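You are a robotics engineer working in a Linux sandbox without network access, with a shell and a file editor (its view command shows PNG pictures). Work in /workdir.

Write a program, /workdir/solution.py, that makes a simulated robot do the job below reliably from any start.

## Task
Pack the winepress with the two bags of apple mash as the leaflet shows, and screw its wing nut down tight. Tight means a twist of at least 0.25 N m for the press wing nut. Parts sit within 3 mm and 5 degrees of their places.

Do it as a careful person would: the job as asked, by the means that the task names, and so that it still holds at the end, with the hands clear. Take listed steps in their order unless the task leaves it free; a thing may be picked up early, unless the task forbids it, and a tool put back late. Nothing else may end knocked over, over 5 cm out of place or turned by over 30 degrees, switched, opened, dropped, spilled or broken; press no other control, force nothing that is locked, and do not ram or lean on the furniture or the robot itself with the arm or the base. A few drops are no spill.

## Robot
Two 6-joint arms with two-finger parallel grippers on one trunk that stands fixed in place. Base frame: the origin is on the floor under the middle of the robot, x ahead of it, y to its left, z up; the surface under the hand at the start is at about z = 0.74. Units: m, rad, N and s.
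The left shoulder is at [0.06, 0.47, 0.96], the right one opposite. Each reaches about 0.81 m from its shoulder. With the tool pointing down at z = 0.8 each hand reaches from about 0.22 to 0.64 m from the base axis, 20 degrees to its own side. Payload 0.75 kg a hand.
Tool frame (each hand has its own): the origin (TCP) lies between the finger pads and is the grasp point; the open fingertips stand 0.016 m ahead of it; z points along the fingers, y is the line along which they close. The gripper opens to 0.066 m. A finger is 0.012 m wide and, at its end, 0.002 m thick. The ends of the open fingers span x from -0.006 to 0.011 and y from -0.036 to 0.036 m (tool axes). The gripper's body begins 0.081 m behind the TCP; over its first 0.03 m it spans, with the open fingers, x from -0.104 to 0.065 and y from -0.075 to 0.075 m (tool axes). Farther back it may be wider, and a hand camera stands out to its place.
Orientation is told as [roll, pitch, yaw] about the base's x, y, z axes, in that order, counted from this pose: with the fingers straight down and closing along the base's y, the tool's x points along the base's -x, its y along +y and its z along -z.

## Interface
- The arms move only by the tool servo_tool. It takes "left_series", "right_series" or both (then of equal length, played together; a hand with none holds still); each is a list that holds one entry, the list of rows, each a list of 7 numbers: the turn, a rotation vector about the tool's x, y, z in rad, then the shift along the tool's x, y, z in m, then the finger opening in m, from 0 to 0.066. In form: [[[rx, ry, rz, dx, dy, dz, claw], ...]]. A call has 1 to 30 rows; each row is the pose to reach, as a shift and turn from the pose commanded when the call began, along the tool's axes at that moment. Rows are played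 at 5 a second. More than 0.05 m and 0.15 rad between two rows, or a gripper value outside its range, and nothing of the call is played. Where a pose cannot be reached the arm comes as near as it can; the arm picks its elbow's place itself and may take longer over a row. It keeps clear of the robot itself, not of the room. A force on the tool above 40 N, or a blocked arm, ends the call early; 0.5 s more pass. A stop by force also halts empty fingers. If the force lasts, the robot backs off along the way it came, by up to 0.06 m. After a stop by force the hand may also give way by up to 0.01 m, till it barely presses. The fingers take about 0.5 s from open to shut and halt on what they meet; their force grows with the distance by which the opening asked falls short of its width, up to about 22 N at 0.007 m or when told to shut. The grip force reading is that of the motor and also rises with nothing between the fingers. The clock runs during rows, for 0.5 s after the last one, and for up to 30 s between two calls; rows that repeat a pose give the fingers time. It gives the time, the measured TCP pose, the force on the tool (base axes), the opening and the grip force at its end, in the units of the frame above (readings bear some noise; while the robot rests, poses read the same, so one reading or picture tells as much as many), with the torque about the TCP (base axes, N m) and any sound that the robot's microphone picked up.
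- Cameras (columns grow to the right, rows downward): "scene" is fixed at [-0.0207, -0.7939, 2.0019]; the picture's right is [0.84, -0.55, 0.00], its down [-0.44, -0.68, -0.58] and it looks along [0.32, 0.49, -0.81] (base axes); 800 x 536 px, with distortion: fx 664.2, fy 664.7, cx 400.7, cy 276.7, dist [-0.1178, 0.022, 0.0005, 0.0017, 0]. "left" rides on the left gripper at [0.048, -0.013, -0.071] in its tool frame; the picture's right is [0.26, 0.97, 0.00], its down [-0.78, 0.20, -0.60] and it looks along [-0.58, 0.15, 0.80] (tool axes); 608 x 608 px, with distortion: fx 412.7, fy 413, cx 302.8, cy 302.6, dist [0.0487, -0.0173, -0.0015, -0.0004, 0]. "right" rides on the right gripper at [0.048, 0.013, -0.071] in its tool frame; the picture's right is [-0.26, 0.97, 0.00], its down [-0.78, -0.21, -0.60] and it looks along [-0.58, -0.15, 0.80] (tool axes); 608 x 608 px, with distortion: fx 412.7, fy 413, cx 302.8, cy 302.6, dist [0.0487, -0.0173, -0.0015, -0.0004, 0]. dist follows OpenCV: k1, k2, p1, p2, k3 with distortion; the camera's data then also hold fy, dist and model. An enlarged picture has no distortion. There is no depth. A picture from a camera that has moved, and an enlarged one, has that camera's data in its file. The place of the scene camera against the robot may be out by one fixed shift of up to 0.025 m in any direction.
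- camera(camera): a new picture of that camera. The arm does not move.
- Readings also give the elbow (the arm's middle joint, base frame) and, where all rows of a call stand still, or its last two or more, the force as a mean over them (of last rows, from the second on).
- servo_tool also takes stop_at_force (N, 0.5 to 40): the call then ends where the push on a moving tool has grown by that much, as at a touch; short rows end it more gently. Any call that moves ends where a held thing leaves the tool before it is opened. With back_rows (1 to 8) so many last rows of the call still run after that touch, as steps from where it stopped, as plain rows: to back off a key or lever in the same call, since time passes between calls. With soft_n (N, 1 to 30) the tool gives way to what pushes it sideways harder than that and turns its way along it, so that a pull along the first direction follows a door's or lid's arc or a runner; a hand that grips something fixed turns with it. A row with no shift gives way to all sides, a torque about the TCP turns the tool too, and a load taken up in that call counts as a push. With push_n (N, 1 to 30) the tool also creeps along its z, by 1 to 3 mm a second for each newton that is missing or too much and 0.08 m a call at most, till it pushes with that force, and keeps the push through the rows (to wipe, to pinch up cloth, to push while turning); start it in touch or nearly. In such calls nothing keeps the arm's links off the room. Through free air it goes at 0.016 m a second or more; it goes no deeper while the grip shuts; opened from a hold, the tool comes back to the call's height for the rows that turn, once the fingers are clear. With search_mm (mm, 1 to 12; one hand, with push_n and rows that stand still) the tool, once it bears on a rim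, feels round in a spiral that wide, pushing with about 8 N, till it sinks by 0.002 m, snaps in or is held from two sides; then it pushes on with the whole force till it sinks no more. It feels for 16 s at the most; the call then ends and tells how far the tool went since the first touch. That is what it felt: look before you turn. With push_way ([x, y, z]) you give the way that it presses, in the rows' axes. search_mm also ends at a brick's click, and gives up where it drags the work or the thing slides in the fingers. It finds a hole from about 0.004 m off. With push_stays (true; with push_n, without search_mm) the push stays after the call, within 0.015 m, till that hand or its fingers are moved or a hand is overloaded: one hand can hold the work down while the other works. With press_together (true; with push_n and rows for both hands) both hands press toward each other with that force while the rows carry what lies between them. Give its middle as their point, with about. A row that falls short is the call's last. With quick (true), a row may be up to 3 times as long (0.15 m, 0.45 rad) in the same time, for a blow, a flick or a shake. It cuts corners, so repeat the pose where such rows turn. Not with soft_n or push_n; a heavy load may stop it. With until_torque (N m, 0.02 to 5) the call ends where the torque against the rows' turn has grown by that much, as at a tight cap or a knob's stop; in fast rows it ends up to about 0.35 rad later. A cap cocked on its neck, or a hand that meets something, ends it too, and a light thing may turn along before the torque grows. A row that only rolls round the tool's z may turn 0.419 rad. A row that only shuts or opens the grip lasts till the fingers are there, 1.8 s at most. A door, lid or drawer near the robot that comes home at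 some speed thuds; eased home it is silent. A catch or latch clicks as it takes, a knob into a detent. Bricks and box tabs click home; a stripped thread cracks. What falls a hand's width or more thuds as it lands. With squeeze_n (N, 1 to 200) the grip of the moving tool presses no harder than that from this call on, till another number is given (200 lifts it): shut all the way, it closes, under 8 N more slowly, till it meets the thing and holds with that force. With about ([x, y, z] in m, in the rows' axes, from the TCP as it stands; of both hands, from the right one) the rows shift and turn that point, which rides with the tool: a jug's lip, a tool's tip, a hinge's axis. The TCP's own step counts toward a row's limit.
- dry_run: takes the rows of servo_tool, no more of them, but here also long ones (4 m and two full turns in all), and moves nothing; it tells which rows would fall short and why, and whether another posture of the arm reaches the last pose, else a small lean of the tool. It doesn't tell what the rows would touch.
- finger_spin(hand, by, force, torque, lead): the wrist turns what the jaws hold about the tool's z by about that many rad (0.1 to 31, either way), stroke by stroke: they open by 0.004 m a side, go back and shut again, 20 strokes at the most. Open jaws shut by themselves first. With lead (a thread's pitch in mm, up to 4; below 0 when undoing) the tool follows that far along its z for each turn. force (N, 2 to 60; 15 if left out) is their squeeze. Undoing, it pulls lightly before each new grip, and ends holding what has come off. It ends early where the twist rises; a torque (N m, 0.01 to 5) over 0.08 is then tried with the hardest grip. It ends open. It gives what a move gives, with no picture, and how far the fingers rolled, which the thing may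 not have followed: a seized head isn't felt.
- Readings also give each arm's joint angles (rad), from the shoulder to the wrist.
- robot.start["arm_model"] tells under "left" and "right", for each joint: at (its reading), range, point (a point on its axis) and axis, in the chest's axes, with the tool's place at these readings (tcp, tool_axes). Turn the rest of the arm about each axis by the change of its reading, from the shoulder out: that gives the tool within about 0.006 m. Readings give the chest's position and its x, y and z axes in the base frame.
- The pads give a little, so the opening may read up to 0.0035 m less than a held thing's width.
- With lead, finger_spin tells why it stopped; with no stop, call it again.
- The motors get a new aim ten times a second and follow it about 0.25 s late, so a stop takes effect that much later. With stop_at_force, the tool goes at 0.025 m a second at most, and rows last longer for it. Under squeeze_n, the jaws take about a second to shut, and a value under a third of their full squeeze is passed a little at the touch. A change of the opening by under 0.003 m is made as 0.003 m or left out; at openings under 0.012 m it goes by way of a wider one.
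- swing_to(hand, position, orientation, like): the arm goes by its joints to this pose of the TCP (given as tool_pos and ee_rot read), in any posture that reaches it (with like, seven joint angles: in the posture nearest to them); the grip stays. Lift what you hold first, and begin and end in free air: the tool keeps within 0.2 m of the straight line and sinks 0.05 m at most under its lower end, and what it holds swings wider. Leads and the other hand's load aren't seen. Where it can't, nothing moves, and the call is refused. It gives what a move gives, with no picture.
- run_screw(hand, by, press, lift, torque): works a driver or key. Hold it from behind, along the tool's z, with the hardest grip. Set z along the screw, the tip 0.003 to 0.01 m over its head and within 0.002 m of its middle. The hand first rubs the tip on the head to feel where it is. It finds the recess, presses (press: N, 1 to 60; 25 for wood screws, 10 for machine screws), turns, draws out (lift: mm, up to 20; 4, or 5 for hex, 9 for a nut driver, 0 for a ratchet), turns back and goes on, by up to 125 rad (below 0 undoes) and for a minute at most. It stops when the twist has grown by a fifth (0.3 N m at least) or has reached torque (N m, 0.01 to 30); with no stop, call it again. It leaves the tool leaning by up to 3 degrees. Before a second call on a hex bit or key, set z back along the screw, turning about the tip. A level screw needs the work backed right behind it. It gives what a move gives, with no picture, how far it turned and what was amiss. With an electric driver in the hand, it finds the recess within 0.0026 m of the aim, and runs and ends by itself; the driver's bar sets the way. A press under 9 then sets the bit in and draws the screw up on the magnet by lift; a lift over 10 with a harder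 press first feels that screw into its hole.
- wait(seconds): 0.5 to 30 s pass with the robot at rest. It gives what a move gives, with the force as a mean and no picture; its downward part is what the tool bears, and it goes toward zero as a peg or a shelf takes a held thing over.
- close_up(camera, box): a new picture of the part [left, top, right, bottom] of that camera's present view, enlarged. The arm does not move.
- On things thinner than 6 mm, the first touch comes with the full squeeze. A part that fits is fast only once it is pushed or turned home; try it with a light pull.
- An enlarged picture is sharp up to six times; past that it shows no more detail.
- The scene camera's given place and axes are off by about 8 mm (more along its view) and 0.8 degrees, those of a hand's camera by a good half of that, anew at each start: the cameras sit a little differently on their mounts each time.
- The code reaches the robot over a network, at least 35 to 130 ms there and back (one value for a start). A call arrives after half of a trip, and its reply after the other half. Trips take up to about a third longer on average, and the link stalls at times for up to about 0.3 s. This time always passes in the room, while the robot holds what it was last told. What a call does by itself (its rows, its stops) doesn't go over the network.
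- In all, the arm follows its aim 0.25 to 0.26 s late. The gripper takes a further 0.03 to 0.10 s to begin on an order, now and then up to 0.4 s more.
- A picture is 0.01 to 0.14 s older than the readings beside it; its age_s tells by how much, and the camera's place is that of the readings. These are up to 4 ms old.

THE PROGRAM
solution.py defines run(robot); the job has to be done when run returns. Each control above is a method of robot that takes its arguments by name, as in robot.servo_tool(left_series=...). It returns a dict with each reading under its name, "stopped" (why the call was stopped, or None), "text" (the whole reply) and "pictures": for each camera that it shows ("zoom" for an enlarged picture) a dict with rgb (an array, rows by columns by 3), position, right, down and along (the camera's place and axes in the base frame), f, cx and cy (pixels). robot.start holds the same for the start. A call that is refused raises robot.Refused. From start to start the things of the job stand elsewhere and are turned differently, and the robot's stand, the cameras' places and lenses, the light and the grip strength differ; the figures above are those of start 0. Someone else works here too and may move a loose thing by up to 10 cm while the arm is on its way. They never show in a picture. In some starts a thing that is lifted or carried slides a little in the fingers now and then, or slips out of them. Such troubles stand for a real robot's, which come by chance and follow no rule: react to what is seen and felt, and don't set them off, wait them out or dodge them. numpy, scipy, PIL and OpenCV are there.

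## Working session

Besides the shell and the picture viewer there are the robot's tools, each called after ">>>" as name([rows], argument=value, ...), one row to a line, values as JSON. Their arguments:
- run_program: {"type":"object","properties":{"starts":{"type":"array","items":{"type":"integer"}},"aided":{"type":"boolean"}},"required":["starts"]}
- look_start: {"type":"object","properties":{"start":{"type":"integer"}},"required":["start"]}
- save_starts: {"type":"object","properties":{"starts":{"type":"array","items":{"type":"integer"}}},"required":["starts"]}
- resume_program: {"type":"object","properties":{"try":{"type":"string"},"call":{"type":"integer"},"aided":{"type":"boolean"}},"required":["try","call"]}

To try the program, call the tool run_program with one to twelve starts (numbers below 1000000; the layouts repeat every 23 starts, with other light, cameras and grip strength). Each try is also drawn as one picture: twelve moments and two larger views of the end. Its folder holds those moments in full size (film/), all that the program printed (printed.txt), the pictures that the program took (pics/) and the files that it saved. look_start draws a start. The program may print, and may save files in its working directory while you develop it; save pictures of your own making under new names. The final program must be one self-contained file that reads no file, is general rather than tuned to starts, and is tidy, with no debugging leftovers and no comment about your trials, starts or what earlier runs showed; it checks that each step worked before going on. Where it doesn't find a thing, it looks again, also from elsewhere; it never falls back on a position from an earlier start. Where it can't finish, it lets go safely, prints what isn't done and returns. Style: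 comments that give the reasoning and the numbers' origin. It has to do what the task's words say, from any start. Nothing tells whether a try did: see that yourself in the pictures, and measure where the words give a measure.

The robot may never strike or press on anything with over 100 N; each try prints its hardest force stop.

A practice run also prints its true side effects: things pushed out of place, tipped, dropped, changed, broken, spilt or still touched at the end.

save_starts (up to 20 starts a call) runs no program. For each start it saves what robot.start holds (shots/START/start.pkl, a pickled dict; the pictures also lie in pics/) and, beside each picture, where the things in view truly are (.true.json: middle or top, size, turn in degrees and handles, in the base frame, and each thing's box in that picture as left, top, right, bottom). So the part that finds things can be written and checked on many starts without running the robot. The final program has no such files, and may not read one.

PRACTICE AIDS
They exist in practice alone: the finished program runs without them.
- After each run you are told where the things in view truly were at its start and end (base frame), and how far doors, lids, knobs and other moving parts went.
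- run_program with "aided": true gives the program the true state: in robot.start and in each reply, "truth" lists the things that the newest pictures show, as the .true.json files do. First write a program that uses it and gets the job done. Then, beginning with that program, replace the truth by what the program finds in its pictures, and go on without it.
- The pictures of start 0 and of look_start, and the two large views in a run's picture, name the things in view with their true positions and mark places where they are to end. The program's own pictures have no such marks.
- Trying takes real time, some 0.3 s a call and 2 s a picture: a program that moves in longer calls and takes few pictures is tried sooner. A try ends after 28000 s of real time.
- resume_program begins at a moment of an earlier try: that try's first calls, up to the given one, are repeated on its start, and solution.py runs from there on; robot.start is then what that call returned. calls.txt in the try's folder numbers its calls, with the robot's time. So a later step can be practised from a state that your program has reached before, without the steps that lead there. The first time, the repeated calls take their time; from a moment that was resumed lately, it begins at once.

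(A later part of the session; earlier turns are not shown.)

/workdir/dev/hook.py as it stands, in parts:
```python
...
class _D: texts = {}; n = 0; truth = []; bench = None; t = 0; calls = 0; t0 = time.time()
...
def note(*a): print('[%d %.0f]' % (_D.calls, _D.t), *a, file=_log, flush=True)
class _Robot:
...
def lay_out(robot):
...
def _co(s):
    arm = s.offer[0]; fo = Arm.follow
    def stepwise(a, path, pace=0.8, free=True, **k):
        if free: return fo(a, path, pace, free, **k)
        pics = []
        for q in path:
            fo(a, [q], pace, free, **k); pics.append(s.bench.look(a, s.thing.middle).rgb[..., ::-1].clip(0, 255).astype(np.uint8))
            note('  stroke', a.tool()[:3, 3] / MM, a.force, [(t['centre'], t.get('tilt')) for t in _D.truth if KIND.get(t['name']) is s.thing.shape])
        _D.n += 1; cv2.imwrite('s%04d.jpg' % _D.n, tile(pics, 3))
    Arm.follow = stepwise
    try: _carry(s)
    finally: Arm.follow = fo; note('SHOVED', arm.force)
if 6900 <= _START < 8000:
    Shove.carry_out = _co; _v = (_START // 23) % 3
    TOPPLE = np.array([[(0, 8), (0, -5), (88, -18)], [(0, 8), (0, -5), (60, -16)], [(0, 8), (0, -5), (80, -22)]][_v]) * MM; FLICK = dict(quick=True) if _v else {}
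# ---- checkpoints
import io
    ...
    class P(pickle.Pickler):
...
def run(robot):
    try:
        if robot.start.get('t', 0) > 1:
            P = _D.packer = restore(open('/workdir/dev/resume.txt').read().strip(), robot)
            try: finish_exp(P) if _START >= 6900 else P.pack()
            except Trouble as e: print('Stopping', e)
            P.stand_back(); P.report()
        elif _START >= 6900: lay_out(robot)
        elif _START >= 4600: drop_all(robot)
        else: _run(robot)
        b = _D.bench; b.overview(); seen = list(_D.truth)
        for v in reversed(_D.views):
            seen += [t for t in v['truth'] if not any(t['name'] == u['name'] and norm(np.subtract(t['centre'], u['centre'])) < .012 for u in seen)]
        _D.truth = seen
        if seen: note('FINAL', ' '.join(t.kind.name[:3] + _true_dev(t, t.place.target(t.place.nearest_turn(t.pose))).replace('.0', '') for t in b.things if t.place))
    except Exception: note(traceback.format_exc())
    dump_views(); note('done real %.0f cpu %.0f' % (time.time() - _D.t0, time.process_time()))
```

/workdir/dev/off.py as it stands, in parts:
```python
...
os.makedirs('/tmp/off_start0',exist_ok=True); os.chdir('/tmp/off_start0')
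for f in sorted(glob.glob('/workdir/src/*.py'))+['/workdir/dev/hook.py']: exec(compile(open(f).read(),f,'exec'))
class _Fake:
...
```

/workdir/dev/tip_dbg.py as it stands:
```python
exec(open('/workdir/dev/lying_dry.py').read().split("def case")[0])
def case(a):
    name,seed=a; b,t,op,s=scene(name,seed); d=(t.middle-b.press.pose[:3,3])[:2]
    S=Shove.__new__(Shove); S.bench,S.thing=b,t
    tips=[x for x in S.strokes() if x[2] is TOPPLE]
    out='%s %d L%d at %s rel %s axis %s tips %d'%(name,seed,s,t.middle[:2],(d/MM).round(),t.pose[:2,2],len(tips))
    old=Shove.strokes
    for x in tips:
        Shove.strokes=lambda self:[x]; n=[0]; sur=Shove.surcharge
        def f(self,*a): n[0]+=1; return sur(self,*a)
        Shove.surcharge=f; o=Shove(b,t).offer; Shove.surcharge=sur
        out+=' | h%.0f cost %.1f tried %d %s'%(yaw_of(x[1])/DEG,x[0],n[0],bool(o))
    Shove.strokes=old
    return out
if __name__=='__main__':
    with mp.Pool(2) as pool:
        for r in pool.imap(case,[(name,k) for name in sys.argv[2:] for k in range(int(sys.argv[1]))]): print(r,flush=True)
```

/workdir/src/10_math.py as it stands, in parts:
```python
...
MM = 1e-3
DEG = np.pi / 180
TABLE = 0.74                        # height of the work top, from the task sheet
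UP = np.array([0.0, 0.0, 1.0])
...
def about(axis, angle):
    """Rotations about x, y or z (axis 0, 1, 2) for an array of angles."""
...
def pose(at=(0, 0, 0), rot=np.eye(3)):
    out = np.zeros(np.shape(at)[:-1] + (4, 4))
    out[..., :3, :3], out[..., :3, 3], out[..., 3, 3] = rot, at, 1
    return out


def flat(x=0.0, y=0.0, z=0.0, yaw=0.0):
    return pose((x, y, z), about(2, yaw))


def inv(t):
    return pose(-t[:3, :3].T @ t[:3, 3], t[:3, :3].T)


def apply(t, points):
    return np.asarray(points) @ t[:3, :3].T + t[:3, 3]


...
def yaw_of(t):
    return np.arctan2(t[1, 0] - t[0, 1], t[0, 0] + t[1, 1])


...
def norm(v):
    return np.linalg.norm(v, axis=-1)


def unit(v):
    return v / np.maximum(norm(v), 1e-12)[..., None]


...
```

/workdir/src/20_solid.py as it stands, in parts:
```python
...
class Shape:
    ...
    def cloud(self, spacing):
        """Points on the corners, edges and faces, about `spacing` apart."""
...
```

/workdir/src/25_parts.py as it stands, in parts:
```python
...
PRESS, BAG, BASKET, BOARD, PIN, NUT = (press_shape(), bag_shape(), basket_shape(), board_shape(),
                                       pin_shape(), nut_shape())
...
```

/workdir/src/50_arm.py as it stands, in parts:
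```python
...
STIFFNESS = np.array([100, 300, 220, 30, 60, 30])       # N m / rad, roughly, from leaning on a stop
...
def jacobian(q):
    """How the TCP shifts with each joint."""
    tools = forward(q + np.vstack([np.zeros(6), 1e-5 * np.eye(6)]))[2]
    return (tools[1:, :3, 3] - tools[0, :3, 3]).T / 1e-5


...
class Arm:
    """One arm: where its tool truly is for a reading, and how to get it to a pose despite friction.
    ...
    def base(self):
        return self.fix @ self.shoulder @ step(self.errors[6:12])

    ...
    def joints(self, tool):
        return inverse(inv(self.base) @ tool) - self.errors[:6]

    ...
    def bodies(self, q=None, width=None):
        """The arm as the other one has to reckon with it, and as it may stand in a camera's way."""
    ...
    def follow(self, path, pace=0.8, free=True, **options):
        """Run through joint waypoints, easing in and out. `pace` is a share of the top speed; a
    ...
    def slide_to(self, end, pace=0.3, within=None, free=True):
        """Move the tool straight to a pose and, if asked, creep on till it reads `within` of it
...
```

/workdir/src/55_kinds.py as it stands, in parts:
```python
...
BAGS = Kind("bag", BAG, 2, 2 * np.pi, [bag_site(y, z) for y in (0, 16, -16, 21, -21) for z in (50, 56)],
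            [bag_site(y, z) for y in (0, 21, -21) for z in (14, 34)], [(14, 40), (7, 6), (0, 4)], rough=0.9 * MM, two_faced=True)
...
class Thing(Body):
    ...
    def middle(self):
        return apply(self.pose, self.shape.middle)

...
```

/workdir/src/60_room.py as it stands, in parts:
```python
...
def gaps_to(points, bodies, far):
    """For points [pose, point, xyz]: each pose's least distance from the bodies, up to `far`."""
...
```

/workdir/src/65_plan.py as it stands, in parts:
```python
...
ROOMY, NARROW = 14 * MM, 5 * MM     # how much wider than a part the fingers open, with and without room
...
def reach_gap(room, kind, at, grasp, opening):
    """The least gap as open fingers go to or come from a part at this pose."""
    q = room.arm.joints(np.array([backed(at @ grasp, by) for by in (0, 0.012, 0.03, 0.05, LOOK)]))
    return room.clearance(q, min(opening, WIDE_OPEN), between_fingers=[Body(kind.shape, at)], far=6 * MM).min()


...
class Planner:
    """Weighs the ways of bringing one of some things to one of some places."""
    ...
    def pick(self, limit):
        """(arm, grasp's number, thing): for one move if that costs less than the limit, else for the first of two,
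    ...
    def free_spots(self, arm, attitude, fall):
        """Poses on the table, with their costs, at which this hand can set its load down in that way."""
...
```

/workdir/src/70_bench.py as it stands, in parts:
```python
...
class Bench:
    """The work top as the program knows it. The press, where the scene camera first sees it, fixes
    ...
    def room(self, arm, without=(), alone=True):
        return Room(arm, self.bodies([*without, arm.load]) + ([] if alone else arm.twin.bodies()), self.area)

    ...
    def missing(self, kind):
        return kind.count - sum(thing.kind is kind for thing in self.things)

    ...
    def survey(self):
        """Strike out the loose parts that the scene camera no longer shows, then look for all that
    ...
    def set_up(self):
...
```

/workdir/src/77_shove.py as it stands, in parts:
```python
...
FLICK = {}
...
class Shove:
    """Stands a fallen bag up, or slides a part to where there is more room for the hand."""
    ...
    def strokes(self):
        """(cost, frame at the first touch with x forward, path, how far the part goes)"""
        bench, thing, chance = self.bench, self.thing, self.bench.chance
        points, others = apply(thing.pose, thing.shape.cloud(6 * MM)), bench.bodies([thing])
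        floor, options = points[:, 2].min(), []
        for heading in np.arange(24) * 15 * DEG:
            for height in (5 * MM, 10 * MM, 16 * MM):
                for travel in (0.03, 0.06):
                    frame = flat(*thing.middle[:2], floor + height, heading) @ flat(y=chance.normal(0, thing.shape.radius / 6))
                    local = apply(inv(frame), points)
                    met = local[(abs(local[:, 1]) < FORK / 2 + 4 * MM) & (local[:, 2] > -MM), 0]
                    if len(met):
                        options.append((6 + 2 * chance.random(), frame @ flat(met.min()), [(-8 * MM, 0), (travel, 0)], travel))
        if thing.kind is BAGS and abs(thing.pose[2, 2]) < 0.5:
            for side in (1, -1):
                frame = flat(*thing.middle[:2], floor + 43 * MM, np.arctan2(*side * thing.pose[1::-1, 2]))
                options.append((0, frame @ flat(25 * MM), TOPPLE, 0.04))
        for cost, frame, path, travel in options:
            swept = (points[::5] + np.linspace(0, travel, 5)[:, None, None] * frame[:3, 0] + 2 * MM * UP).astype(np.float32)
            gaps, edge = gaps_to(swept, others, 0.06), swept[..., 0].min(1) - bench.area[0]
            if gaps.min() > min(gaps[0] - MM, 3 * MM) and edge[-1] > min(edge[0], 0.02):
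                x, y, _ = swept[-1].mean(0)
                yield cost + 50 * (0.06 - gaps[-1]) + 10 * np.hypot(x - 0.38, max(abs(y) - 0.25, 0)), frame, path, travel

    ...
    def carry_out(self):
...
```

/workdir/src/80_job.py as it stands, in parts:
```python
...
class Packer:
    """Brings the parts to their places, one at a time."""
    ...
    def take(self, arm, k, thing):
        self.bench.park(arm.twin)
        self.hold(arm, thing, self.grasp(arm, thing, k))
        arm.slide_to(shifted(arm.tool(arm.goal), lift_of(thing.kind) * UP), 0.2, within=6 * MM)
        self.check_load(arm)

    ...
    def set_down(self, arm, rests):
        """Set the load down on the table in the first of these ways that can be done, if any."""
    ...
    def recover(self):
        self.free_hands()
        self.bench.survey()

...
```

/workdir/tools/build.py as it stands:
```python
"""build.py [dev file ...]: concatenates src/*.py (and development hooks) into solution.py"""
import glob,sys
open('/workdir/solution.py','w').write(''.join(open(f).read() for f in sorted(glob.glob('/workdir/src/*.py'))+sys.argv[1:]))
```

>>> run_program(starts=[6901,6905,6924,6928,6947,6951], aided=true)

```text
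start 6901: the program ran to its end; ended at 465 s after 266 calls; force stops 0; side effects: none; picture: runs/033_start6901/film.png
truly, at the start (base frame, m): apple mash bag middle [0.346, 0.088, 0.774], turned 105.0 degrees; basket half middle [0.637, 0.295, 0.785], turned 75.0 degrees; locking pin middle [0.321, -0.141, 0.768], turned -74.0 degrees; press board middle [0.337, 0.264, 0.755], turned -51.0 degrees; press block middle [0.313, -0.429, 0.751], turned -124.0 degrees; press block middle [0.586, -0.325, 0.751], turned -85.0 degrees; apple mash bag middle [0.54, 0.122, 0.774], turned -48.0 degrees; basket half middle [0.597, -0.14, 0.785], turned 73.0 degrees; locking pin middle [0.335, -0.191, 0.768], turned -74.0 degrees; press board middle [0.462, 0.316, 0.755], turned -68.0 degrees; press block middle [0.47, -0.283, 0.751], turned -1.0 degrees; press block middle [0.506, -0.381, 0.751], turned 98.0 degrees; press wing nut middle [0.452, -0.201, 0.757], turned 20.0 degrees; pin holder middle [0.328, -0.166, 0.755], turned -74.0 degrees
truly, at the end (base frame, m): apple mash bag middle [0.419, -0.05, 0.838], turned -90.0 degrees; basket half middle [0.637, 0.295, 0.785], turned 75.0 degrees; locking pin middle [0.321, -0.141, 0.768], turned -74.0 degrees; press board middle [0.337, 0.264, 0.755], turned -51.0 degrees; press block middle [0.313, -0.429, 0.751], turned -124.0 degrees; press block middle [0.586, -0.325, 0.751], turned -85.0 degrees; apple mash bag middle [0.523, 0.113, 0.762], turned -138.0 degrees; basket half middle [0.597, -0.14, 0.785], turned 73.0 degrees; locking pin middle [0.335, -0.191, 0.768], turned -74.0 degrees; press board middle [0.462, 0.316, 0.755], turned -68.0 degrees; press block middle [0.47, -0.283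, 0.751], turned -1.0 degrees; press block middle [0.506, -0.381, 0.751], turned 98.0 degrees; press wing nut middle [0.452, -0.201, 0.757], turned 20.0 degrees; pin holder middle [0.328, -0.166, 0.755], turned -74.0 degrees; leaflet middle [0.808, -0.056, 0.873], turned -101.0 degrees

start 6905: the program ran to its end; ended at 468 s after 290 calls; force stops 0; side effects: none; picture: runs/033_start6905/film.png
truly, at the start (base frame, m): apple mash bag middle [0.393, 0.115, 0.774], turned -157.0 degrees; basket half middle [0.508, 0.254, 0.785], turned 29.0 degrees; locking pin middle [0.342, -0.1, 0.768], turned -81.0 degrees; press board middle [0.351, 0.393, 0.755], turned 140.0 degrees; press block middle [0.323, -0.421, 0.751], turned -102.0 degrees; press block middle [0.407, -0.398, 0.751], turned 16.0 degrees; apple mash bag middle [0.34, 0.214, 0.774], turned 166.0 degrees; basket half middle [0.622, -0.002, 0.785], turned -97.0 degrees; locking pin middle [0.35, -0.151, 0.768], turned -81.0 degrees; press board middle [0.646, 0.406, 0.755], turned 113.0 degrees; press block middle [0.443, -0.288, 0.751], turned 180.0 degrees; press block middle [0.563, -0.431, 0.751], turned 127.0 degrees; press wing nut middle [0.729, -0.328, 0.757], turned 75.0 degrees; pin holder middle [0.346, -0.125, 0.755], turned -81.0 degrees
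truly, at the end (base frame, m): apple mash bag middle [0.469, 0.001, 0.838], turned -90.0 degrees; basket half middle [0.508, 0.254, 0.785], turned 29.0 degrees; locking pin middle [0.342, -0.1, 0.768], turned -81.0 degrees; press board middle [0.351, 0.393, 0.755], turned 140.0 degrees; press block middle [0.323, -0.421, 0.751], turned -102.0 degrees; press block middle [0.407, -0.398, 0.751], turned 16.0 degrees; apple mash bag middle [0.351, 0.226, 0.762], turned 106.0 degrees; basket half middle [0.622, -0.002, 0.785], turned -97.0 degrees; locking pin middle [0.35, -0.151, 0.768], turned -81.0 degrees; press board middle [0.646, 0.406, 0.755], turned 113.0 degrees; press block middle [0.443, -0.288, 0.751], turned 180.0 degrees; press block middle [0.563, -0.431, 0.751], turned 127.0 degrees; press wing nut middle [0.729, -0.328, 0.757], turned 75.0 degrees; pin holder middle [0.346, -0.125, 0.755], turned -81.0 degrees

start 6924: the program ran to its end; ended at 482 s after 308 calls; force stops 0; side effects: none; picture: runs/033_start6924/film.png
truly, at the start (base frame, m): apple mash bag middle [0.346, 0.088, 0.774], turned 105.0 degrees; basket half middle [0.636, 0.295, 0.785], turned 75.0 degrees; locking pin middle [0.321, -0.141, 0.768], turned -74.0 degrees; press board middle [0.337, 0.265, 0.755], turned -51.0 degrees; press block middle [0.313, -0.429, 0.751], turned -124.0 degrees; press block middle [0.586, -0.325, 0.751], turned -85.0 degrees; apple mash bag middle [0.54, 0.122, 0.774], turned -48.0 degrees; basket half middle [0.597, -0.14, 0.785], turned 74.0 degrees; locking pin middle [0.336, -0.191, 0.768], turned -74.0 degrees; press board middle [0.462, 0.316, 0.755], turned -68.0 degrees; press block middle [0.47, -0.283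, 0.751], turned -1.0 degrees; press block middle [0.506, -0.38, 0.751], turned 98.0 degrees; press wing nut middle [0.452, -0.201, 0.757], turned 20.0 degrees; pin holder middle [0.328, -0.166, 0.755], turned -74.0 degrees
truly, at the end (base frame, m): apple mash bag middle [0.482, -0.049, 0.838], turned -90.0 degrees; basket half middle [0.636, 0.295, 0.785], turned 75.0 degrees; locking pin middle [0.321, -0.141, 0.768], turned -74.0 degrees; press board middle [0.337, 0.265, 0.755], turned -51.0 degrees; press block middle [0.313, -0.429, 0.751], turned -124.0 degrees; press block middle [0.586, -0.325, 0.751], turned -85.0 degrees; apple mash bag middle [0.497, 0.098, 0.762], turned -67.0 degrees; basket half middle [0.597, -0.14, 0.785], turned 74.0 degrees; locking pin middle [0.336, -0.191, 0.768], turned -74.0 degrees; press board middle [0.462, 0.316, 0.755], turned -68.0 degrees; press block middle [0.47, -0.283, 0.751], turned -1.0 degrees; press block middle [0.506, -0.38, 0.751], turned 98.0 degrees; press wing nut middle [0.452, -0.201, 0.757], turned 20.0 degrees; leaflet middle [0.808, -0.056, 0.873], turned -101.0 degrees; pin holder middle [0.328, -0.166, 0.755], turned -74.0 degrees

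start 6928: the program ran to its end; ended at 456 s after 254 calls; force stops 0; side effects: none; picture: runs/033_start6928/film.png
truly, at the start (base frame, m): apple mash bag middle [0.393, 0.115, 0.774], turned -157.0 degrees; basket half middle [0.508, 0.254, 0.785], turned 29.0 degrees; locking pin middle [0.342, -0.1, 0.768], turned -81.0 degrees; press board middle [0.351, 0.393, 0.755], turned 140.0 degrees; press block middle [0.323, -0.421, 0.751], turned -102.0 degrees; press block middle [0.407, -0.398, 0.751], turned 16.0 degrees; apple mash bag middle [0.34, 0.214, 0.774], turned 166.0 degrees; basket half middle [0.622, -0.002, 0.785], turned -97.0 degrees; locking pin middle [0.35, -0.151, 0.768], turned -81.0 degrees; press board middle [0.646, 0.406, 0.755], turned 113.0 degrees; press block middle [0.443, -0.288, 0.751], turned 180.0 degrees; press block middle [0.563, -0.431, 0.751], turned 127.0 degrees; press wing nut middle [0.729, -0.328, 0.757], turned 75.0 degrees; pin holder middle [0.346, -0.125, 0.755], turned -81.0 degrees
truly, at the end (base frame, m): apple mash bag middle [0.516, 0.424, 0.762], turned 154.0 degrees; basket half middle [0.508, 0.254, 0.785], turned 29.0 degrees; locking pin middle [0.342, -0.1, 0.768], turned -81.0 degrees; press board middle [0.351, 0.393, 0.755], turned 140.0 degrees; press block middle [0.323, -0.421, 0.751], turned -102.0 degrees; press block middle [0.407, -0.398, 0.751], turned 16.0 degrees; apple mash bag middle [0.47, 0.0, 0.838], turned 91.0 degrees; basket half middle [0.622, -0.002, 0.785], turned -97.0 degrees; locking pin middle [0.35, -0.151, 0.768], turned -81.0 degrees; press board middle [0.646, 0.406, 0.755], turned 113.0 degrees; press block middle [0.443, -0.288,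 0.751], turned 180.0 degrees; press block middle [0.563, -0.431, 0.751], turned 127.0 degrees; press wing nut middle [0.729, -0.328, 0.757], turned 75.0 degrees; leaflet middle [0.813, 0.07, 0.873], turned -84.0 degrees

start 6947: the program ran to its end; ended at 511 s after 310 calls; force stops 0; side effects: none; picture: runs/033_start6947/film.png
truly, at the start (base frame, m): apple mash bag middle [0.346, 0.088, 0.774], turned 105.0 degrees; basket half middle [0.637, 0.295, 0.785], turned 75.0 degrees; locking pin middle [0.321, -0.141, 0.768], turned -74.0 degrees; press board middle [0.337, 0.264, 0.755], turned -51.0 degrees; press block middle [0.313, -0.429, 0.751], turned -124.0 degrees; press block middle [0.586, -0.325, 0.751], turned -85.0 degrees; apple mash bag middle [0.54, 0.122, 0.774], turned -48.0 degrees; basket half middle [0.597, -0.14, 0.785], turned 73.0 degrees; locking pin middle [0.335, -0.191, 0.768], turned -74.0 degrees; press board middle [0.462, 0.316, 0.755], turned -68.0 degrees; press block middle [0.47, -0.283, 0.751], turned -1.0 degrees; press block middle [0.506, -0.381, 0.751], turned 98.0 degrees; press wing nut middle [0.452, -0.201, 0.757], turned 20.0 degrees; pin holder middle [0.328, -0.166, 0.755], turned -74.0 degrees
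truly, at the end (base frame, m): apple mash bag middle [0.48, -0.05, 0.838], turned -90.0 degrees; basket half middle [0.637, 0.295, 0.785], turned 75.0 degrees; locking pin middle [0.321, -0.141, 0.768], turned -74.0 degrees; press board middle [0.337, 0.264, 0.755], turned -51.0 degrees; press block middle [0.313, -0.429, 0.751], turned -124.0 degrees; press block middle [0.586, -0.325, 0.751], turned -85.0 degrees; apple mash bag middle [0.533, 0.084, 0.762], turned -69.0 degrees; basket half middle [0.597, -0.14, 0.785], turned 73.0 degrees; locking pin middle [0.335, -0.191, 0.768], turned -74.0 degrees; press board middle [0.462, 0.316, 0.755], turned -68.0 degrees; press block middle [0.47, -0.283, 0.751], turned -1.0 degrees; press block middle [0.506, -0.381, 0.751], turned 98.0 degrees; press wing nut middle [0.452, -0.201, 0.757], turned 20.0 degrees; leaflet middle [0.808, -0.056, 0.873], turned -101.0 degrees; pin holder middle [0.328, -0.166, 0.755], turned -74.0 degrees

start 6951: the program ran to its end; ended at 448 s after 249 calls; force stops 1, the hardest at 40 N; side effects: none; picture: runs/033_start6951/film.png
truly, at the start (base frame, m): apple mash bag middle [0.393, 0.115, 0.774], turned -157.0 degrees; basket half middle [0.508, 0.254, 0.785], turned 29.0 degrees; locking pin middle [0.342, -0.1, 0.768], turned -81.0 degrees; press board middle [0.351, 0.393, 0.755], turned 140.0 degrees; press block middle [0.323, -0.421, 0.751], turned -102.0 degrees; press block middle [0.407, -0.398, 0.751], turned 16.0 degrees; apple mash bag middle [0.34, 0.214, 0.774], turned 166.0 degrees; basket half middle [0.622, -0.002, 0.785], turned -97.0 degrees; locking pin middle [0.35, -0.151, 0.768], turned -81.0 degrees; press board middle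 [0.646, 0.406, 0.755], turned 113.0 degrees; press block middle [0.443, -0.288, 0.751], turned 180.0 degrees; press block middle [0.563, -0.431, 0.751], turned 127.0 degrees; press wing nut middle [0.729, -0.328, 0.757], turned 75.0 degrees; pin holder middle [0.346, -0.125, 0.755], turned -81.0 degrees
truly, at the end (base frame, m): apple mash bag middle [0.532, 0.0, 0.838], turned -90.0 degrees; basket half middle [0.508, 0.254, 0.785], turned 29.0 degrees; locking pin middle [0.342, -0.1, 0.768], turned -81.0 degrees; press board middle [0.351, 0.393, 0.755], turned 140.0 degrees; press block middle [0.323, -0.421, 0.751], turned -102.0 degrees; press block middle [0.407, -0.398, 0.751], turned 16.0 degrees; apple mash bag middle [0.4, 0.262, 0.762], turned 145.0 degrees; basket half middle [0.622, -0.002, 0.785], turned -97.0 degrees; locking pin middle [0.35, -0.151, 0.768], turned -81.0 degrees; press board middle [0.646, 0.406, 0.755], turned 113.0 degrees; press block middle [0.443, -0.288, 0.751], turned 180.0 degrees; press block middle [0.563, -0.431, 0.751], turned 127.0 degrees; press wing nut middle [0.729, -0.328, 0.757], turned 75.0 degrees; pin holder middle [0.346, -0.125, 0.755], turned -81.0 degrees
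Trying again: the left arm was stopped: stopped in row 2 (left hand): the force on the tool passed its limit at 40 N (the readings are from after the stop); the commanded pose is now the measured one.
```

```bash
cd /workdir; for s in 6901 6905 6924 6928 6947 6951; do echo == $s; grep -E "TROUBLE|SOUND|STOPPED|SHORT|stroke|MADE|Trace|Error|PUT" runs/033_start$s/log.txt | cut -c1-170 | sed 's/  */ /g'; done
```

```text
== 6901
[99 208] MADE OUT f102 bag [0.52 0.09 0.77] up [1. 0.01 0. ] err [-1. 0. 4.] tilt 90
[137 283] MADE OUT f147 bag [0.32 0.11 0.76] up [-1. -0.03 0.01] err [-0. 1. 2.] tilt 90
[151 304] stroke [503.63 107.3 800.53] [-1.2 -0.1 4.6] [([0.329, 0.128, 0.762], 90), ([0.525, 0.112, 0.762], 90)]
[153 306] stroke [444.27 172.72 786.54] [ 3.6 -2.1 -1.8] [([0.329, 0.128, 0.762], 90), ([0.523, 0.112, 0.762], 90)]
[167 332] MADE OUT f188 bag [0.52 0.09 0.77] up [ 1. -0.01 0. ] err [-1. 1. 4.] tilt 90
[178 350] stroke [343.38 116.53 800.18] [-2.4 1.6 10.8] [([0.329, 0.128, 0.762], 90), ([0.523, 0.112, 0.762], 90)]
[180 352] stroke [420.55 163.12 784.58] [-3. 1.5 1.4] [([0.387, 0.153, 0.774], 180), ([0.523, 0.112, 0.762], 90)]
[194 375] MADE OUT f227 bag [0.38 0.13 0.78] up [0. 0. 1.] err [-1. -1. 3.] tilt 180
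[249 442] PUT f254 bag True 427 0.93 <-0.4 -0.5 0.0 | 0.0 -0.0 -0.2> TRUE <-0.9 -0.0 0.0 | -180.0>tilt180 real 363
[262 462] stroke [504.97 108.2 801.03] [-1.3 1.6 6.3] [([0.419, -0.05, 0.838], 180), ([0.523, 0.112, 0.762], 90)]
[264 463] stroke [445.47 173.66 785.7 ] [ 2.9 -1.2 -1.2] [([0.419, -0.05, 0.838], 180), ([0.523, 0.113, 0.762], 90)]
== 6905
[94 205] MADE OUT f100 bag [0.51 0.41 0.77] up [ 1. -0.01 0.01] err [ 1. -0. 4.] tilt 90
[130 259] MADE OUT f140 bag [0.36 0.18 0.76] up [-1. 0.01 0.02] err [1. 1. 1.] tilt 90
[146 284] stroke [504.27 427.42 801.45] [-5.3 0.9 9.9] [([0.52, 0.388, 0.762], 90), ([0.37, 0.165, 0.762], 90)]
[148 285] stroke [500.46 515.3 786.41] [ 1. -0.4 1. ] [([0.522, 0.443, 0.774], 180), ([0.37, 0.165, 0.762], 90)]
[163 314] MADE OUT f179 bag [0.51 0.46 0.78] up [0. 0. 1.] err [ 1. -1. 4.] tilt 180
[274 441] PUT f215 bag True 404 0.97 <-0.6 -1.3 0.0 | -0.0 0.0 -0.0> TRUE <-0.9 -1.0 -0.0 | -180.0>tilt180 real 377
[288 466] stroke [346.81 177.09 772.95] [ 2.6 -3.8 -0.9] [([0.469, 0.001, 0.838], 180), ([0.351, 0.227, 0.762], 90)]
== 6924
[97 189] MADE OUT f97 bag [0.46 0.13 0.76] up [1. 0.06 0.01] err [1. 3. 2.] tilt 90
[134 268] MADE OUT f137 bag [0.33 0.15 0.76] up [-1. -0.02 0.02] err [ 2. 0. -0.] tilt 90
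[148 289] stroke [481.31 142.38 798.78] [-1.2 0.7 4.5] [([0.329, 0.123, 0.762], 90), ([0.46, 0.105, 0.762], 90)]
[150 290] stroke [535.82 173.34 785.5 ] [-1.9 0.5 0.9] [([0.329, 0.123, 0.762], 90), ([0.475, 0.104, 0.762], 90)]
[163 311] MADE OUT f175 bag [0.48 0.13 0.76] up [ 1. -0.04 0. ] err [1. 1. 1.] tilt 90
[170 328] stroke [313.9 133.21 799.01] [-2. 2.3 15.4] [([0.329, 0.123, 0.762], 90), ([0.475, 0.104, 0.762], 90)]
[172 329] stroke [269.42 89.5 786.34] [-2. 1.1 3.1] [([0.297, 0.079, 0.777], 10), ([0.475, 0.104, 0.762], 90)]
[185 347] MADE OUT f214 bag [0.29 0.1 0.78] up [0. 0. 1.] err [1. 2. 1.] tilt 0
[292 460] PUT f248 bag True 397 0.91 <0.4 0.2 0.0 | 0.0 -0.0 -0.1> TRUE <1.0 1.0 0.0 | 0.0> real 383
[304 479] stroke [494.83 144.94 799.58] [-0.8 1.2 10.9] [([0.482, -0.049, 0.838], 0), ([0.475, 0.104, 0.762], 90)]
[306 480] stroke [552.07 173.42 785.26] [-4.1 3.6 0.5] [([0.482, -0.049, 0.838], 0), ([0.497, 0.098, 0.762], 90)]
== 6928
[96 203] MADE OUT f102 bag [0.5 0.4 0.76] up [ 1. -0.05 0.04] err [1. 1. 2.] tilt 90
[130 274] MADE OUT f147 bag [0.34 0.26 0.76] up [-1. 0. 0.02] err [1. 0. 1.] tilt 90
[139 295] stroke [490.65 379.35 800. ] [-1.3 0.6 6.3] [([0.517, 0.426, 0.762], 90), ([0.355, 0.28, 0.762], 90)]
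[141 296] stroke [464.05 321.72 793.09] [2.1 0.4 0.6] [([0.516, 0.424, 0.762], 90), ([0.355, 0.28, 0.762], 90)]
[154 318] MADE OUT f182 bag [0.5 0.4 0.77] up [1. 0.05 0.01] err [-1. 1. 4.] tilt 90
[168 339] stroke [341.8 236.11 799.16] [-4.5 4.1 17. ] [([0.516, 0.424, 0.762], 90), ([0.355, 0.28, 0.762], 90)]
[170 340] stroke [359.34 178.23 784.26] [-1.6 -0.7 0.2] [([0.516, 0.424, 0.762], 90), ([0.37, 0.234, 0.776], 8)]
[184 364] MADE OUT f219 bag [0.35 0.21 0.78] up [0. 0. 1.] err [2. 0. 1.] tilt 0
[235 430] PUT f237 bag True 433 0.99 <-0.8 0.0 0.1 | 0.0 -0.1 0.4> TRUE <-1.0 0.0 0.0 | 1.0> real 357
[250 453] stroke [490.87 377.92 799.4 ] [-3. 1.1 8.4] [([0.516, 0.424, 0.762], 90), ([0.47, 0.0, 0.838], 0)]
[252 454] stroke [463.41 321.59 794.8 ] [ 1.6 -0.2 0.3] [([0.516, 0.424, 0.762], 90), ([0.47, 0.0, 0.838], 0)]
== 6947
[100 203] MADE OUT f104 bag [0.48 0.11 0.76] up [ 1. -0.08 0. ] err [-1. 2. 2.] tilt 90
[146 292] MADE OUT f144 bag [0.33 0.14 0.76] up [-1. -0.03 0.02] err [1. 1. 0.] tilt 90
[158 310] stroke [500.23 125.8 800.93] [-7.3 6.7 11.6] [([0.322, 0.121, 0.762], 90), ([0.479, 0.1, 0.762], 90)]
[160 312] stroke [575.72 169.96 779.51] [-4.4 2.8 1.7] [([0.322, 0.121, 0.762], 90), ([0.506, 0.093, 0.762], 90)]
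[174 338] MADE OUT f184 bag [0.51 0.11 0.76] up [1. 0.02 0.01] err [ 1. -0. 2.] tilt 90
[181 353] stroke [316.37 114.57 798.85] [-1.7 2.7 15.6] [([0.322, 0.121, 0.762], 90), ([0.506, 0.093, 0.762], 90)]
[183 354] stroke [270.83 46.12 777.65] [-1.9 2.8 0.7] [([0.299, 0.057, 0.774], 0), ([0.506, 0.093, 0.762], 90)]
[198 382] MADE OUT f225 bag [0.3 0.07 0.77] up [0. 0. 1.] err [1. 1. 1.] tilt 0
[289 485] PUT f253 bag True 358 0.99 <-1.0 -0.6 0.0 | 0.0 -0.0 -0.0> TRUE <-1.0 0.0 0.0 | 0.0> real 400
[306 508] stroke [528.88 120.06 802.51] [-2.6 3.4 8.9] [([0.48, -0.05, 0.838], 0), ([0.507, 0.092, 0.762], 90)]
[308 509] stroke [603.67 157.98 781.72] [-3.1 1.6 1.6] [([0.48, -0.05, 0.838], 0), ([0.533, 0.084, 0.762], 90)]
== 6951
[92 201] MADE OUT f99 bag [0.37 0.3 0.76] up [ 1. -0.04 0.01] err [0. 0. 1.] tilt 90
[127 265] MADE OUT f139 bag [0.36 0.2 0.76] up [-1. -0.02 0.02] err [ 1. 0. -0.] tilt 90
[136 285] stroke [353.8 310.47 771.31] [-2.9 2.3 1.9] [([0.363, 0.179, 0.762], 90), ([0.399, 0.265, 0.762], 90)]
[150 308] MADE OUT f174 bag [0.4 0.28 0.76] up [ 1. -0.04 0.01] err [ 1. -1. 1.] tilt 90
[158 331] stroke [354.96 174.61 799.3 ] [-3.7 2.7 17.9] [([0.363, 0.179, 0.762], 90), ([0.399, 0.265, 0.762], 90)]
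[160 332] stroke [330.94 94.72 779.29] [-1.5 2.1 -0.2] [([0.361, 0.109, 0.774], 0), ([0.399, 0.265, 0.762], 90)]
[175 358] MADE OUT f214 bag [0.36 0.13 0.77] up [0. 0. 1.] err [1. 1. 1.] tilt 0
[228 421] PUT f236 bag True 369 0.97 <0.3 0.2 -0.0 | -0.0 0.0 0.1> TRUE <1.0 0.0 -0.0 | 0.0> real 358
[238 438] stroke [382.43 264.09 798.72] [-3.3 3. 12.1] [([0.532, 0.0, 0.838], 0), ([0.399, 0.265, 0.762], 90)]
[239 439] STOPPED servo_tool stopped in row 2 (left hand): the force on the tool passed its limit at 40 N (the readings are from after the stop); the commanded pose is no
[239 439] TROUBLE f239 the left arm was stopped: stopped in row 2 (left hand): the force on the tool passed its limit at 40 N (the readings are from after the stop); the 
```

```bash
cd /workdir && sed -n 1,200p src/77_shove.py | grep -n "TOPPLE\|FLICK\|change" && grep -n "def lay_out" -A32 dev/hook.py | head -60
```

```text
5:FLICK = {}
9:TOPPLE = np.array([(0, 8), (0, -5), (88, -18)]) * MM
22:            way, fit_for = (-UP, (lean <= 0) & (abs(side) < 30 * DEG)) if path is TOPPLE else ((1, 0, 0), lean > -30 * DEG)
47:                options.append((0, frame @ flat(25 * MM), TOPPLE, 0.04))
69:            change = thing.pose @ own
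70:            change = pose(thing.middle, about(2, yaw_of(change))) @ pose(-apply(inv(change), thing.middle))
71:            arm.slide_to(change @ tool, within=1.5 * MM)
72:        arm.follow(arm.joints(change @ tools[2:3]), 0.08, free=False, stop_at_force=30)
74:            arm.follow(arm.joints(change @ tools[3:4]), 9, free=False, **FLICK)
75:        arm.slide_to(change @ tools[-1])
191:def lay_out(robot):
192-    b = Bench(robot); b.set_up(); P = _D.packer = Packer(b)
193-    for k, tilts in ((0, (-35, 40)), (1, (35, 35))):
194-        places = b.steps[k]
195-        for thing, tilt in zip([t for t in b.things if t.kind is places[0].kind], tilts):
196-            if (_START // 2300) % 2 != (k + 1) % 2: continue
197-            try:
198-                P.planner = Planner(b, [thing], places); offer = P.planner.pick(0); P.take(*offer); P.planner.endings = []
199-                att = about(1, tilt * DEG); fall = pose(thing.shape.middle + (np.sign(tilt) * .04, 0, -.02), about(1, np.sign(tilt) * np.pi / 2 - tilt * DEG)) @ pose(-thing.shape.middle)
200-                if k == 0 and _START < 8000:
201-                    def stop(arm, attitude, fall, pl=P.planner):
202-                        poses, down = pl.free_spots(arm, attitude, fall); keep = thing.pose
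203-                        try:
204-                            for n in np.argsort(down)[::11][:150]:
205-                                if reach_gap(b.room(arm), pl.kind, poses[n], inv(arm.grip), arm.width + ROOMY) < 3 * MM: continue
206-                                thing.pose = poses[n] @ fall; thing.pose[2, 3] += TABLE - apply(thing.pose, BAG.corners)[:, 2].min()
207-                                if gaps_to(apply(thing.pose, BAG.cloud(9 * MM))[None].astype(np.float32), b.bodies([thing]), .04)[0] < .03: continue
208-                                load, arm.load = arm.load, None; o = Shove(b, thing).offer; arm.load = load
209-                                if o and len(o[1]) > 4: return poses[n]
210-                        finally: thing.pose = keep
211-                    P.planner.stopover = stop
212-                P.set_down(offer[0], [(att, fall)]); b.survey()
213-            except Trouble: P.recover()
214-    checkpoint(P); finish_exp(P)
215-def finish_exp(P):
216-    k = 1 - (_START // 2300) % 2; P.bench.steps = P.bench.steps[k:k + 1]; P.twist = 1; _D.moves_left = 9 if k else 4
217-    try: P.pack()
218-    except Trouble as e: print('Stopping', e)
219-_next = Packer.next_move
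220-def _nm(p):
221-    _D.moves_left = getattr(_D, 'moves_left', 999) - 1
222-    return _D.moves_left >= 0 and _next(p)
223-Packer.next_move = _nm
```

```bash
cd /workdir && python3 - <<'E'
import sys; sys.path.insert(0,'/workdir/tools'); from ed import *
sub('77',"[(0, 8), (0, -5), (88, -18)]) * MM","[(0, 8), (0, 0), (88, -18)]) * MM\nEDGE, PRESSURE = 25 * MM, 9")
sub('77',"way, fit_for = (-UP, (lean","way, fit_for = ((-1, 0, 0), (lean")
sub('77',"frame = flat(*thing.middle[:2], floor + 43 * MM, np","frame = flat(*thing.middle[:2], TABLE + 44 * MM, np")
sub('77',"frame @ flat(25 * MM), TOPPLE","frame @ flat(EDGE), TOPPLE")
sub('77',"if thing.kind is BAGS and abs(thing.pose[2, 2]) < 0.5:","if thing.kind is BAGS and abs(thing.pose[2, 2]) < 0.3 and floor < TABLE + 8 * MM:")
cut('77',"            change = pose(thing.middle, about","        arm.slide_to(change @ tools[-1])","""            change = flat(*thing.middle[:2], 0, yaw_of(change)) @ flat(*-apply(inv(change), thing.middle)[:2])
            arm.slide_to(change @ tool, within=1.5 * MM)
        path = arm.joints(change @ tools[2:-1])
        if len(path) == 1:
            arm.follow(path, 0.12, free=False, stop_at_force=25)
        else:
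            for q, pace in zip(path, (0.08, 9)):
                arm.follow([q - PRESSURE * jacobian(q)[2] / STIFFNESS], pace, free=False, **FLICK * (pace > 1) and FLICK or {})
""".replace("**FLICK * (pace > 1) and FLICK or {}","**(FLICK if pace > 1 else {})"))
sub('/workdir/dev/hook.py',"def finish_exp(P):","""def tip_sweep(robot):
    global EDGE, PRESSURE, FORK, TOPPLE, FLICK
    b = Bench(robot); b.set_up(); P = _D.packer = Packer(b); rng = np.random.default_rng(_START); places = b.steps[0]; n = 0
    bags = lambda: [t for t in b.things if t.kind is BAGS]
    for _ in range(60):
        if n >= 16: break
        try:
            if b.missing(BAGS): b.survey()
            EDGE, PRESSURE, FORK, drop, quick = rng.choice((19, 23, 27)) * MM, rng.choice((4, 8, 13)), rng.choice((4, 20)) * MM, rng.choice((6, 18)), rng.random() < .3
            TOPPLE = np.array([(0, 8), (0, 0), (88, -drop)]) * MM; FLICK = dict(quick=True) if quick else {}
            lying = [t for t in bags() if not t.upright]
            if not lying:
                thing = min(bags(), key=lambda t: norm(t.middle[:2] - (0.4, 0.3 * np.sign(t.middle[1]))))
                P.planner = Planner(b, [thing], places); offer = P.planner.pick(0); P.take(*offer); P.planner.endings = []; tilt = -35
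                att = about(1, tilt * DEG); fall = pose(thing.shape.middle + (np.sign(tilt) * .04, 0, -.02), about(1, np.sign(tilt) * np.pi / 2 - tilt * DEG)) @ pose(-thing.shape.middle)
                def stop(arm, attitude, fall, pl=P.planner):
                    poses, down = pl.free_spots(arm, attitude, fall); keep = thing.pose
                    try:
                        for k in np.argsort(down + 2 * rng.random(len(down)))[::3][:300]:
                            if reach_gap(b.room(arm), pl.kind, poses[k], inv(arm.grip), arm.width + ROOMY) < 3 * MM: continue
                            thing.pose = poses[k] @ fall; thing.pose[2, 3] += TABLE - apply(thing.pose, BAG.corners)[:, 2].min()
                            if gaps_to(apply(thing.pose, BAG.cloud(9 * MM))[None].astype(np.float32), b.bodies([thing]), .04)[0] < .03: continue
                            load, arm.load = arm.load, None; o = Shove(b, thing).offer; arm.load = load
                            if o and len(o[1]) > 4: return poses[k]
                    finally: thing.pose = keep
                P.planner.stopover = stop; P.set_down(offer[0], [(att, fall)]); continue
            t = lying[0]; s = Shove(b, t)
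            if not s.offer: break
            arm, tools, travel = s.offer; up, at = t.pose[2, 0], t.middle; end = np.sign(t.pose[:3, 2] @ travel); _D.strokes = []
            s.carry_out(); b.survey()
            if len(tools) > 4:
                new = min(bags(), key=lambda u: norm(u.middle - at)); n += 1; z = tools[1][:3, 2]; f = unit(travel); rad = unit((at - arm.base[:3, 3]) * (1, 1, 0))
                note('TRIAL up %.0f end %.0f edge %.0f F %d fork %.0f drop %d quick %d radial %.1f lean %.0f side %.0f Fz %.0f moved %.0f %.0f -> %s' % (up, end, EDGE / MM, PRESSURE, FORK / MM, drop, quick, f @ rad, np.arcsin(z @ f) / DEG, np.arcsin(z @ np.cross(UP, f)) / DEG, _D.strokes[0], (new.middle - at) @ f / MM, (new.middle - at) @ np.cross(UP, f) / MM, 'STANDS' if new.upright else 'lies %.0f' % new.pose[2, 0]))
        except Trouble:
            try: P.recover()
            except Trouble: pass
def finish_exp(P):""")
cut('/workdir/dev/hook.py',"        pics = []\n        for q in path:","    Arm.follow = stepwise","        fo(a, path, pace, free, **k); _D.strokes = getattr(_D, 'strokes', []) + [a.force[2]]\n")
cut('/workdir/dev/hook.py',"if 6900 <= _START < 8000:\n","# ---- checkpoints","Shove.carry_out = _co\n")
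sub('/workdir/dev/hook.py',"        elif _START >= 6900: lay_out(robot)","        elif _START >= 11500: tip_sweep(robot)\n        elif _START >= 6900: lay_out(robot)")
E
sed -n 62,85p src/77_shove.py; python3 tools/build.py dev/hook.py; python3 dev/tip_dbg.py 4 bag_face
```

```text
        bench, thing, (arm, tools, travel) = self.bench, self.thing, self.offer
        bench.park(arm.twin)
        arm.opening, own, views = FORK, inv(thing.pose), []
        bench.travel(arm, arm.joints(tools[0]))
        for tool in (backed(tools[1], 30 * MM), tools[1]):
            views.append(bench.look(arm, thing.middle))
            bench.locate(thing, views, 5)
            # The stroke follows the part as it is seen now, but keeps level.
            change = thing.pose @ own
            change = flat(*thing.middle[:2], 0, yaw_of(change)) @ flat(*-apply(inv(change), thing.middle)[:2])
            arm.slide_to(change @ tool, within=1.5 * MM)
        path = arm.joints(change @ tools[2:-1])
        if len(path) == 1:
            arm.follow(path, 0.12, free=False, stop_at_force=25)
        else:
            for q, pace in zip(path, (0.08, 9)):
                arm.follow([q - PRESSURE * jacobian(q)[2] / STIFFNESS], pace, free=False, **(FLICK if pace > 1 else {}))
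        arm.slide_to(change @ tools[-1])
        thing.expect(shifted(thing.pose, travel))
        bench.lose(thing)
bag_face 0 L17 at [0.49 0.05] rel [ -7. 148.] axis [-1.    0.05] tips 0
bag_face 1 L9 at [ 0.4  -0.11] rel [-150.   -6.] axis [1.   0.03] tips 0
bag_face 2 L16 at [0.61 0.1 ] rel [110.  99.] axis [-0.8 -0.6] tips 2 | h-143 cost 4.8 tried 9 False | h37 cost 3.2 tried 0 False
bag_face 3 L16 at [0.63 0.2 ] rel [129. 203.] axis [0.59 0.8 ] tips 2 | h53 cost 2.7 tried 1 True | h-127 cost 4.6 tried 14 False
```

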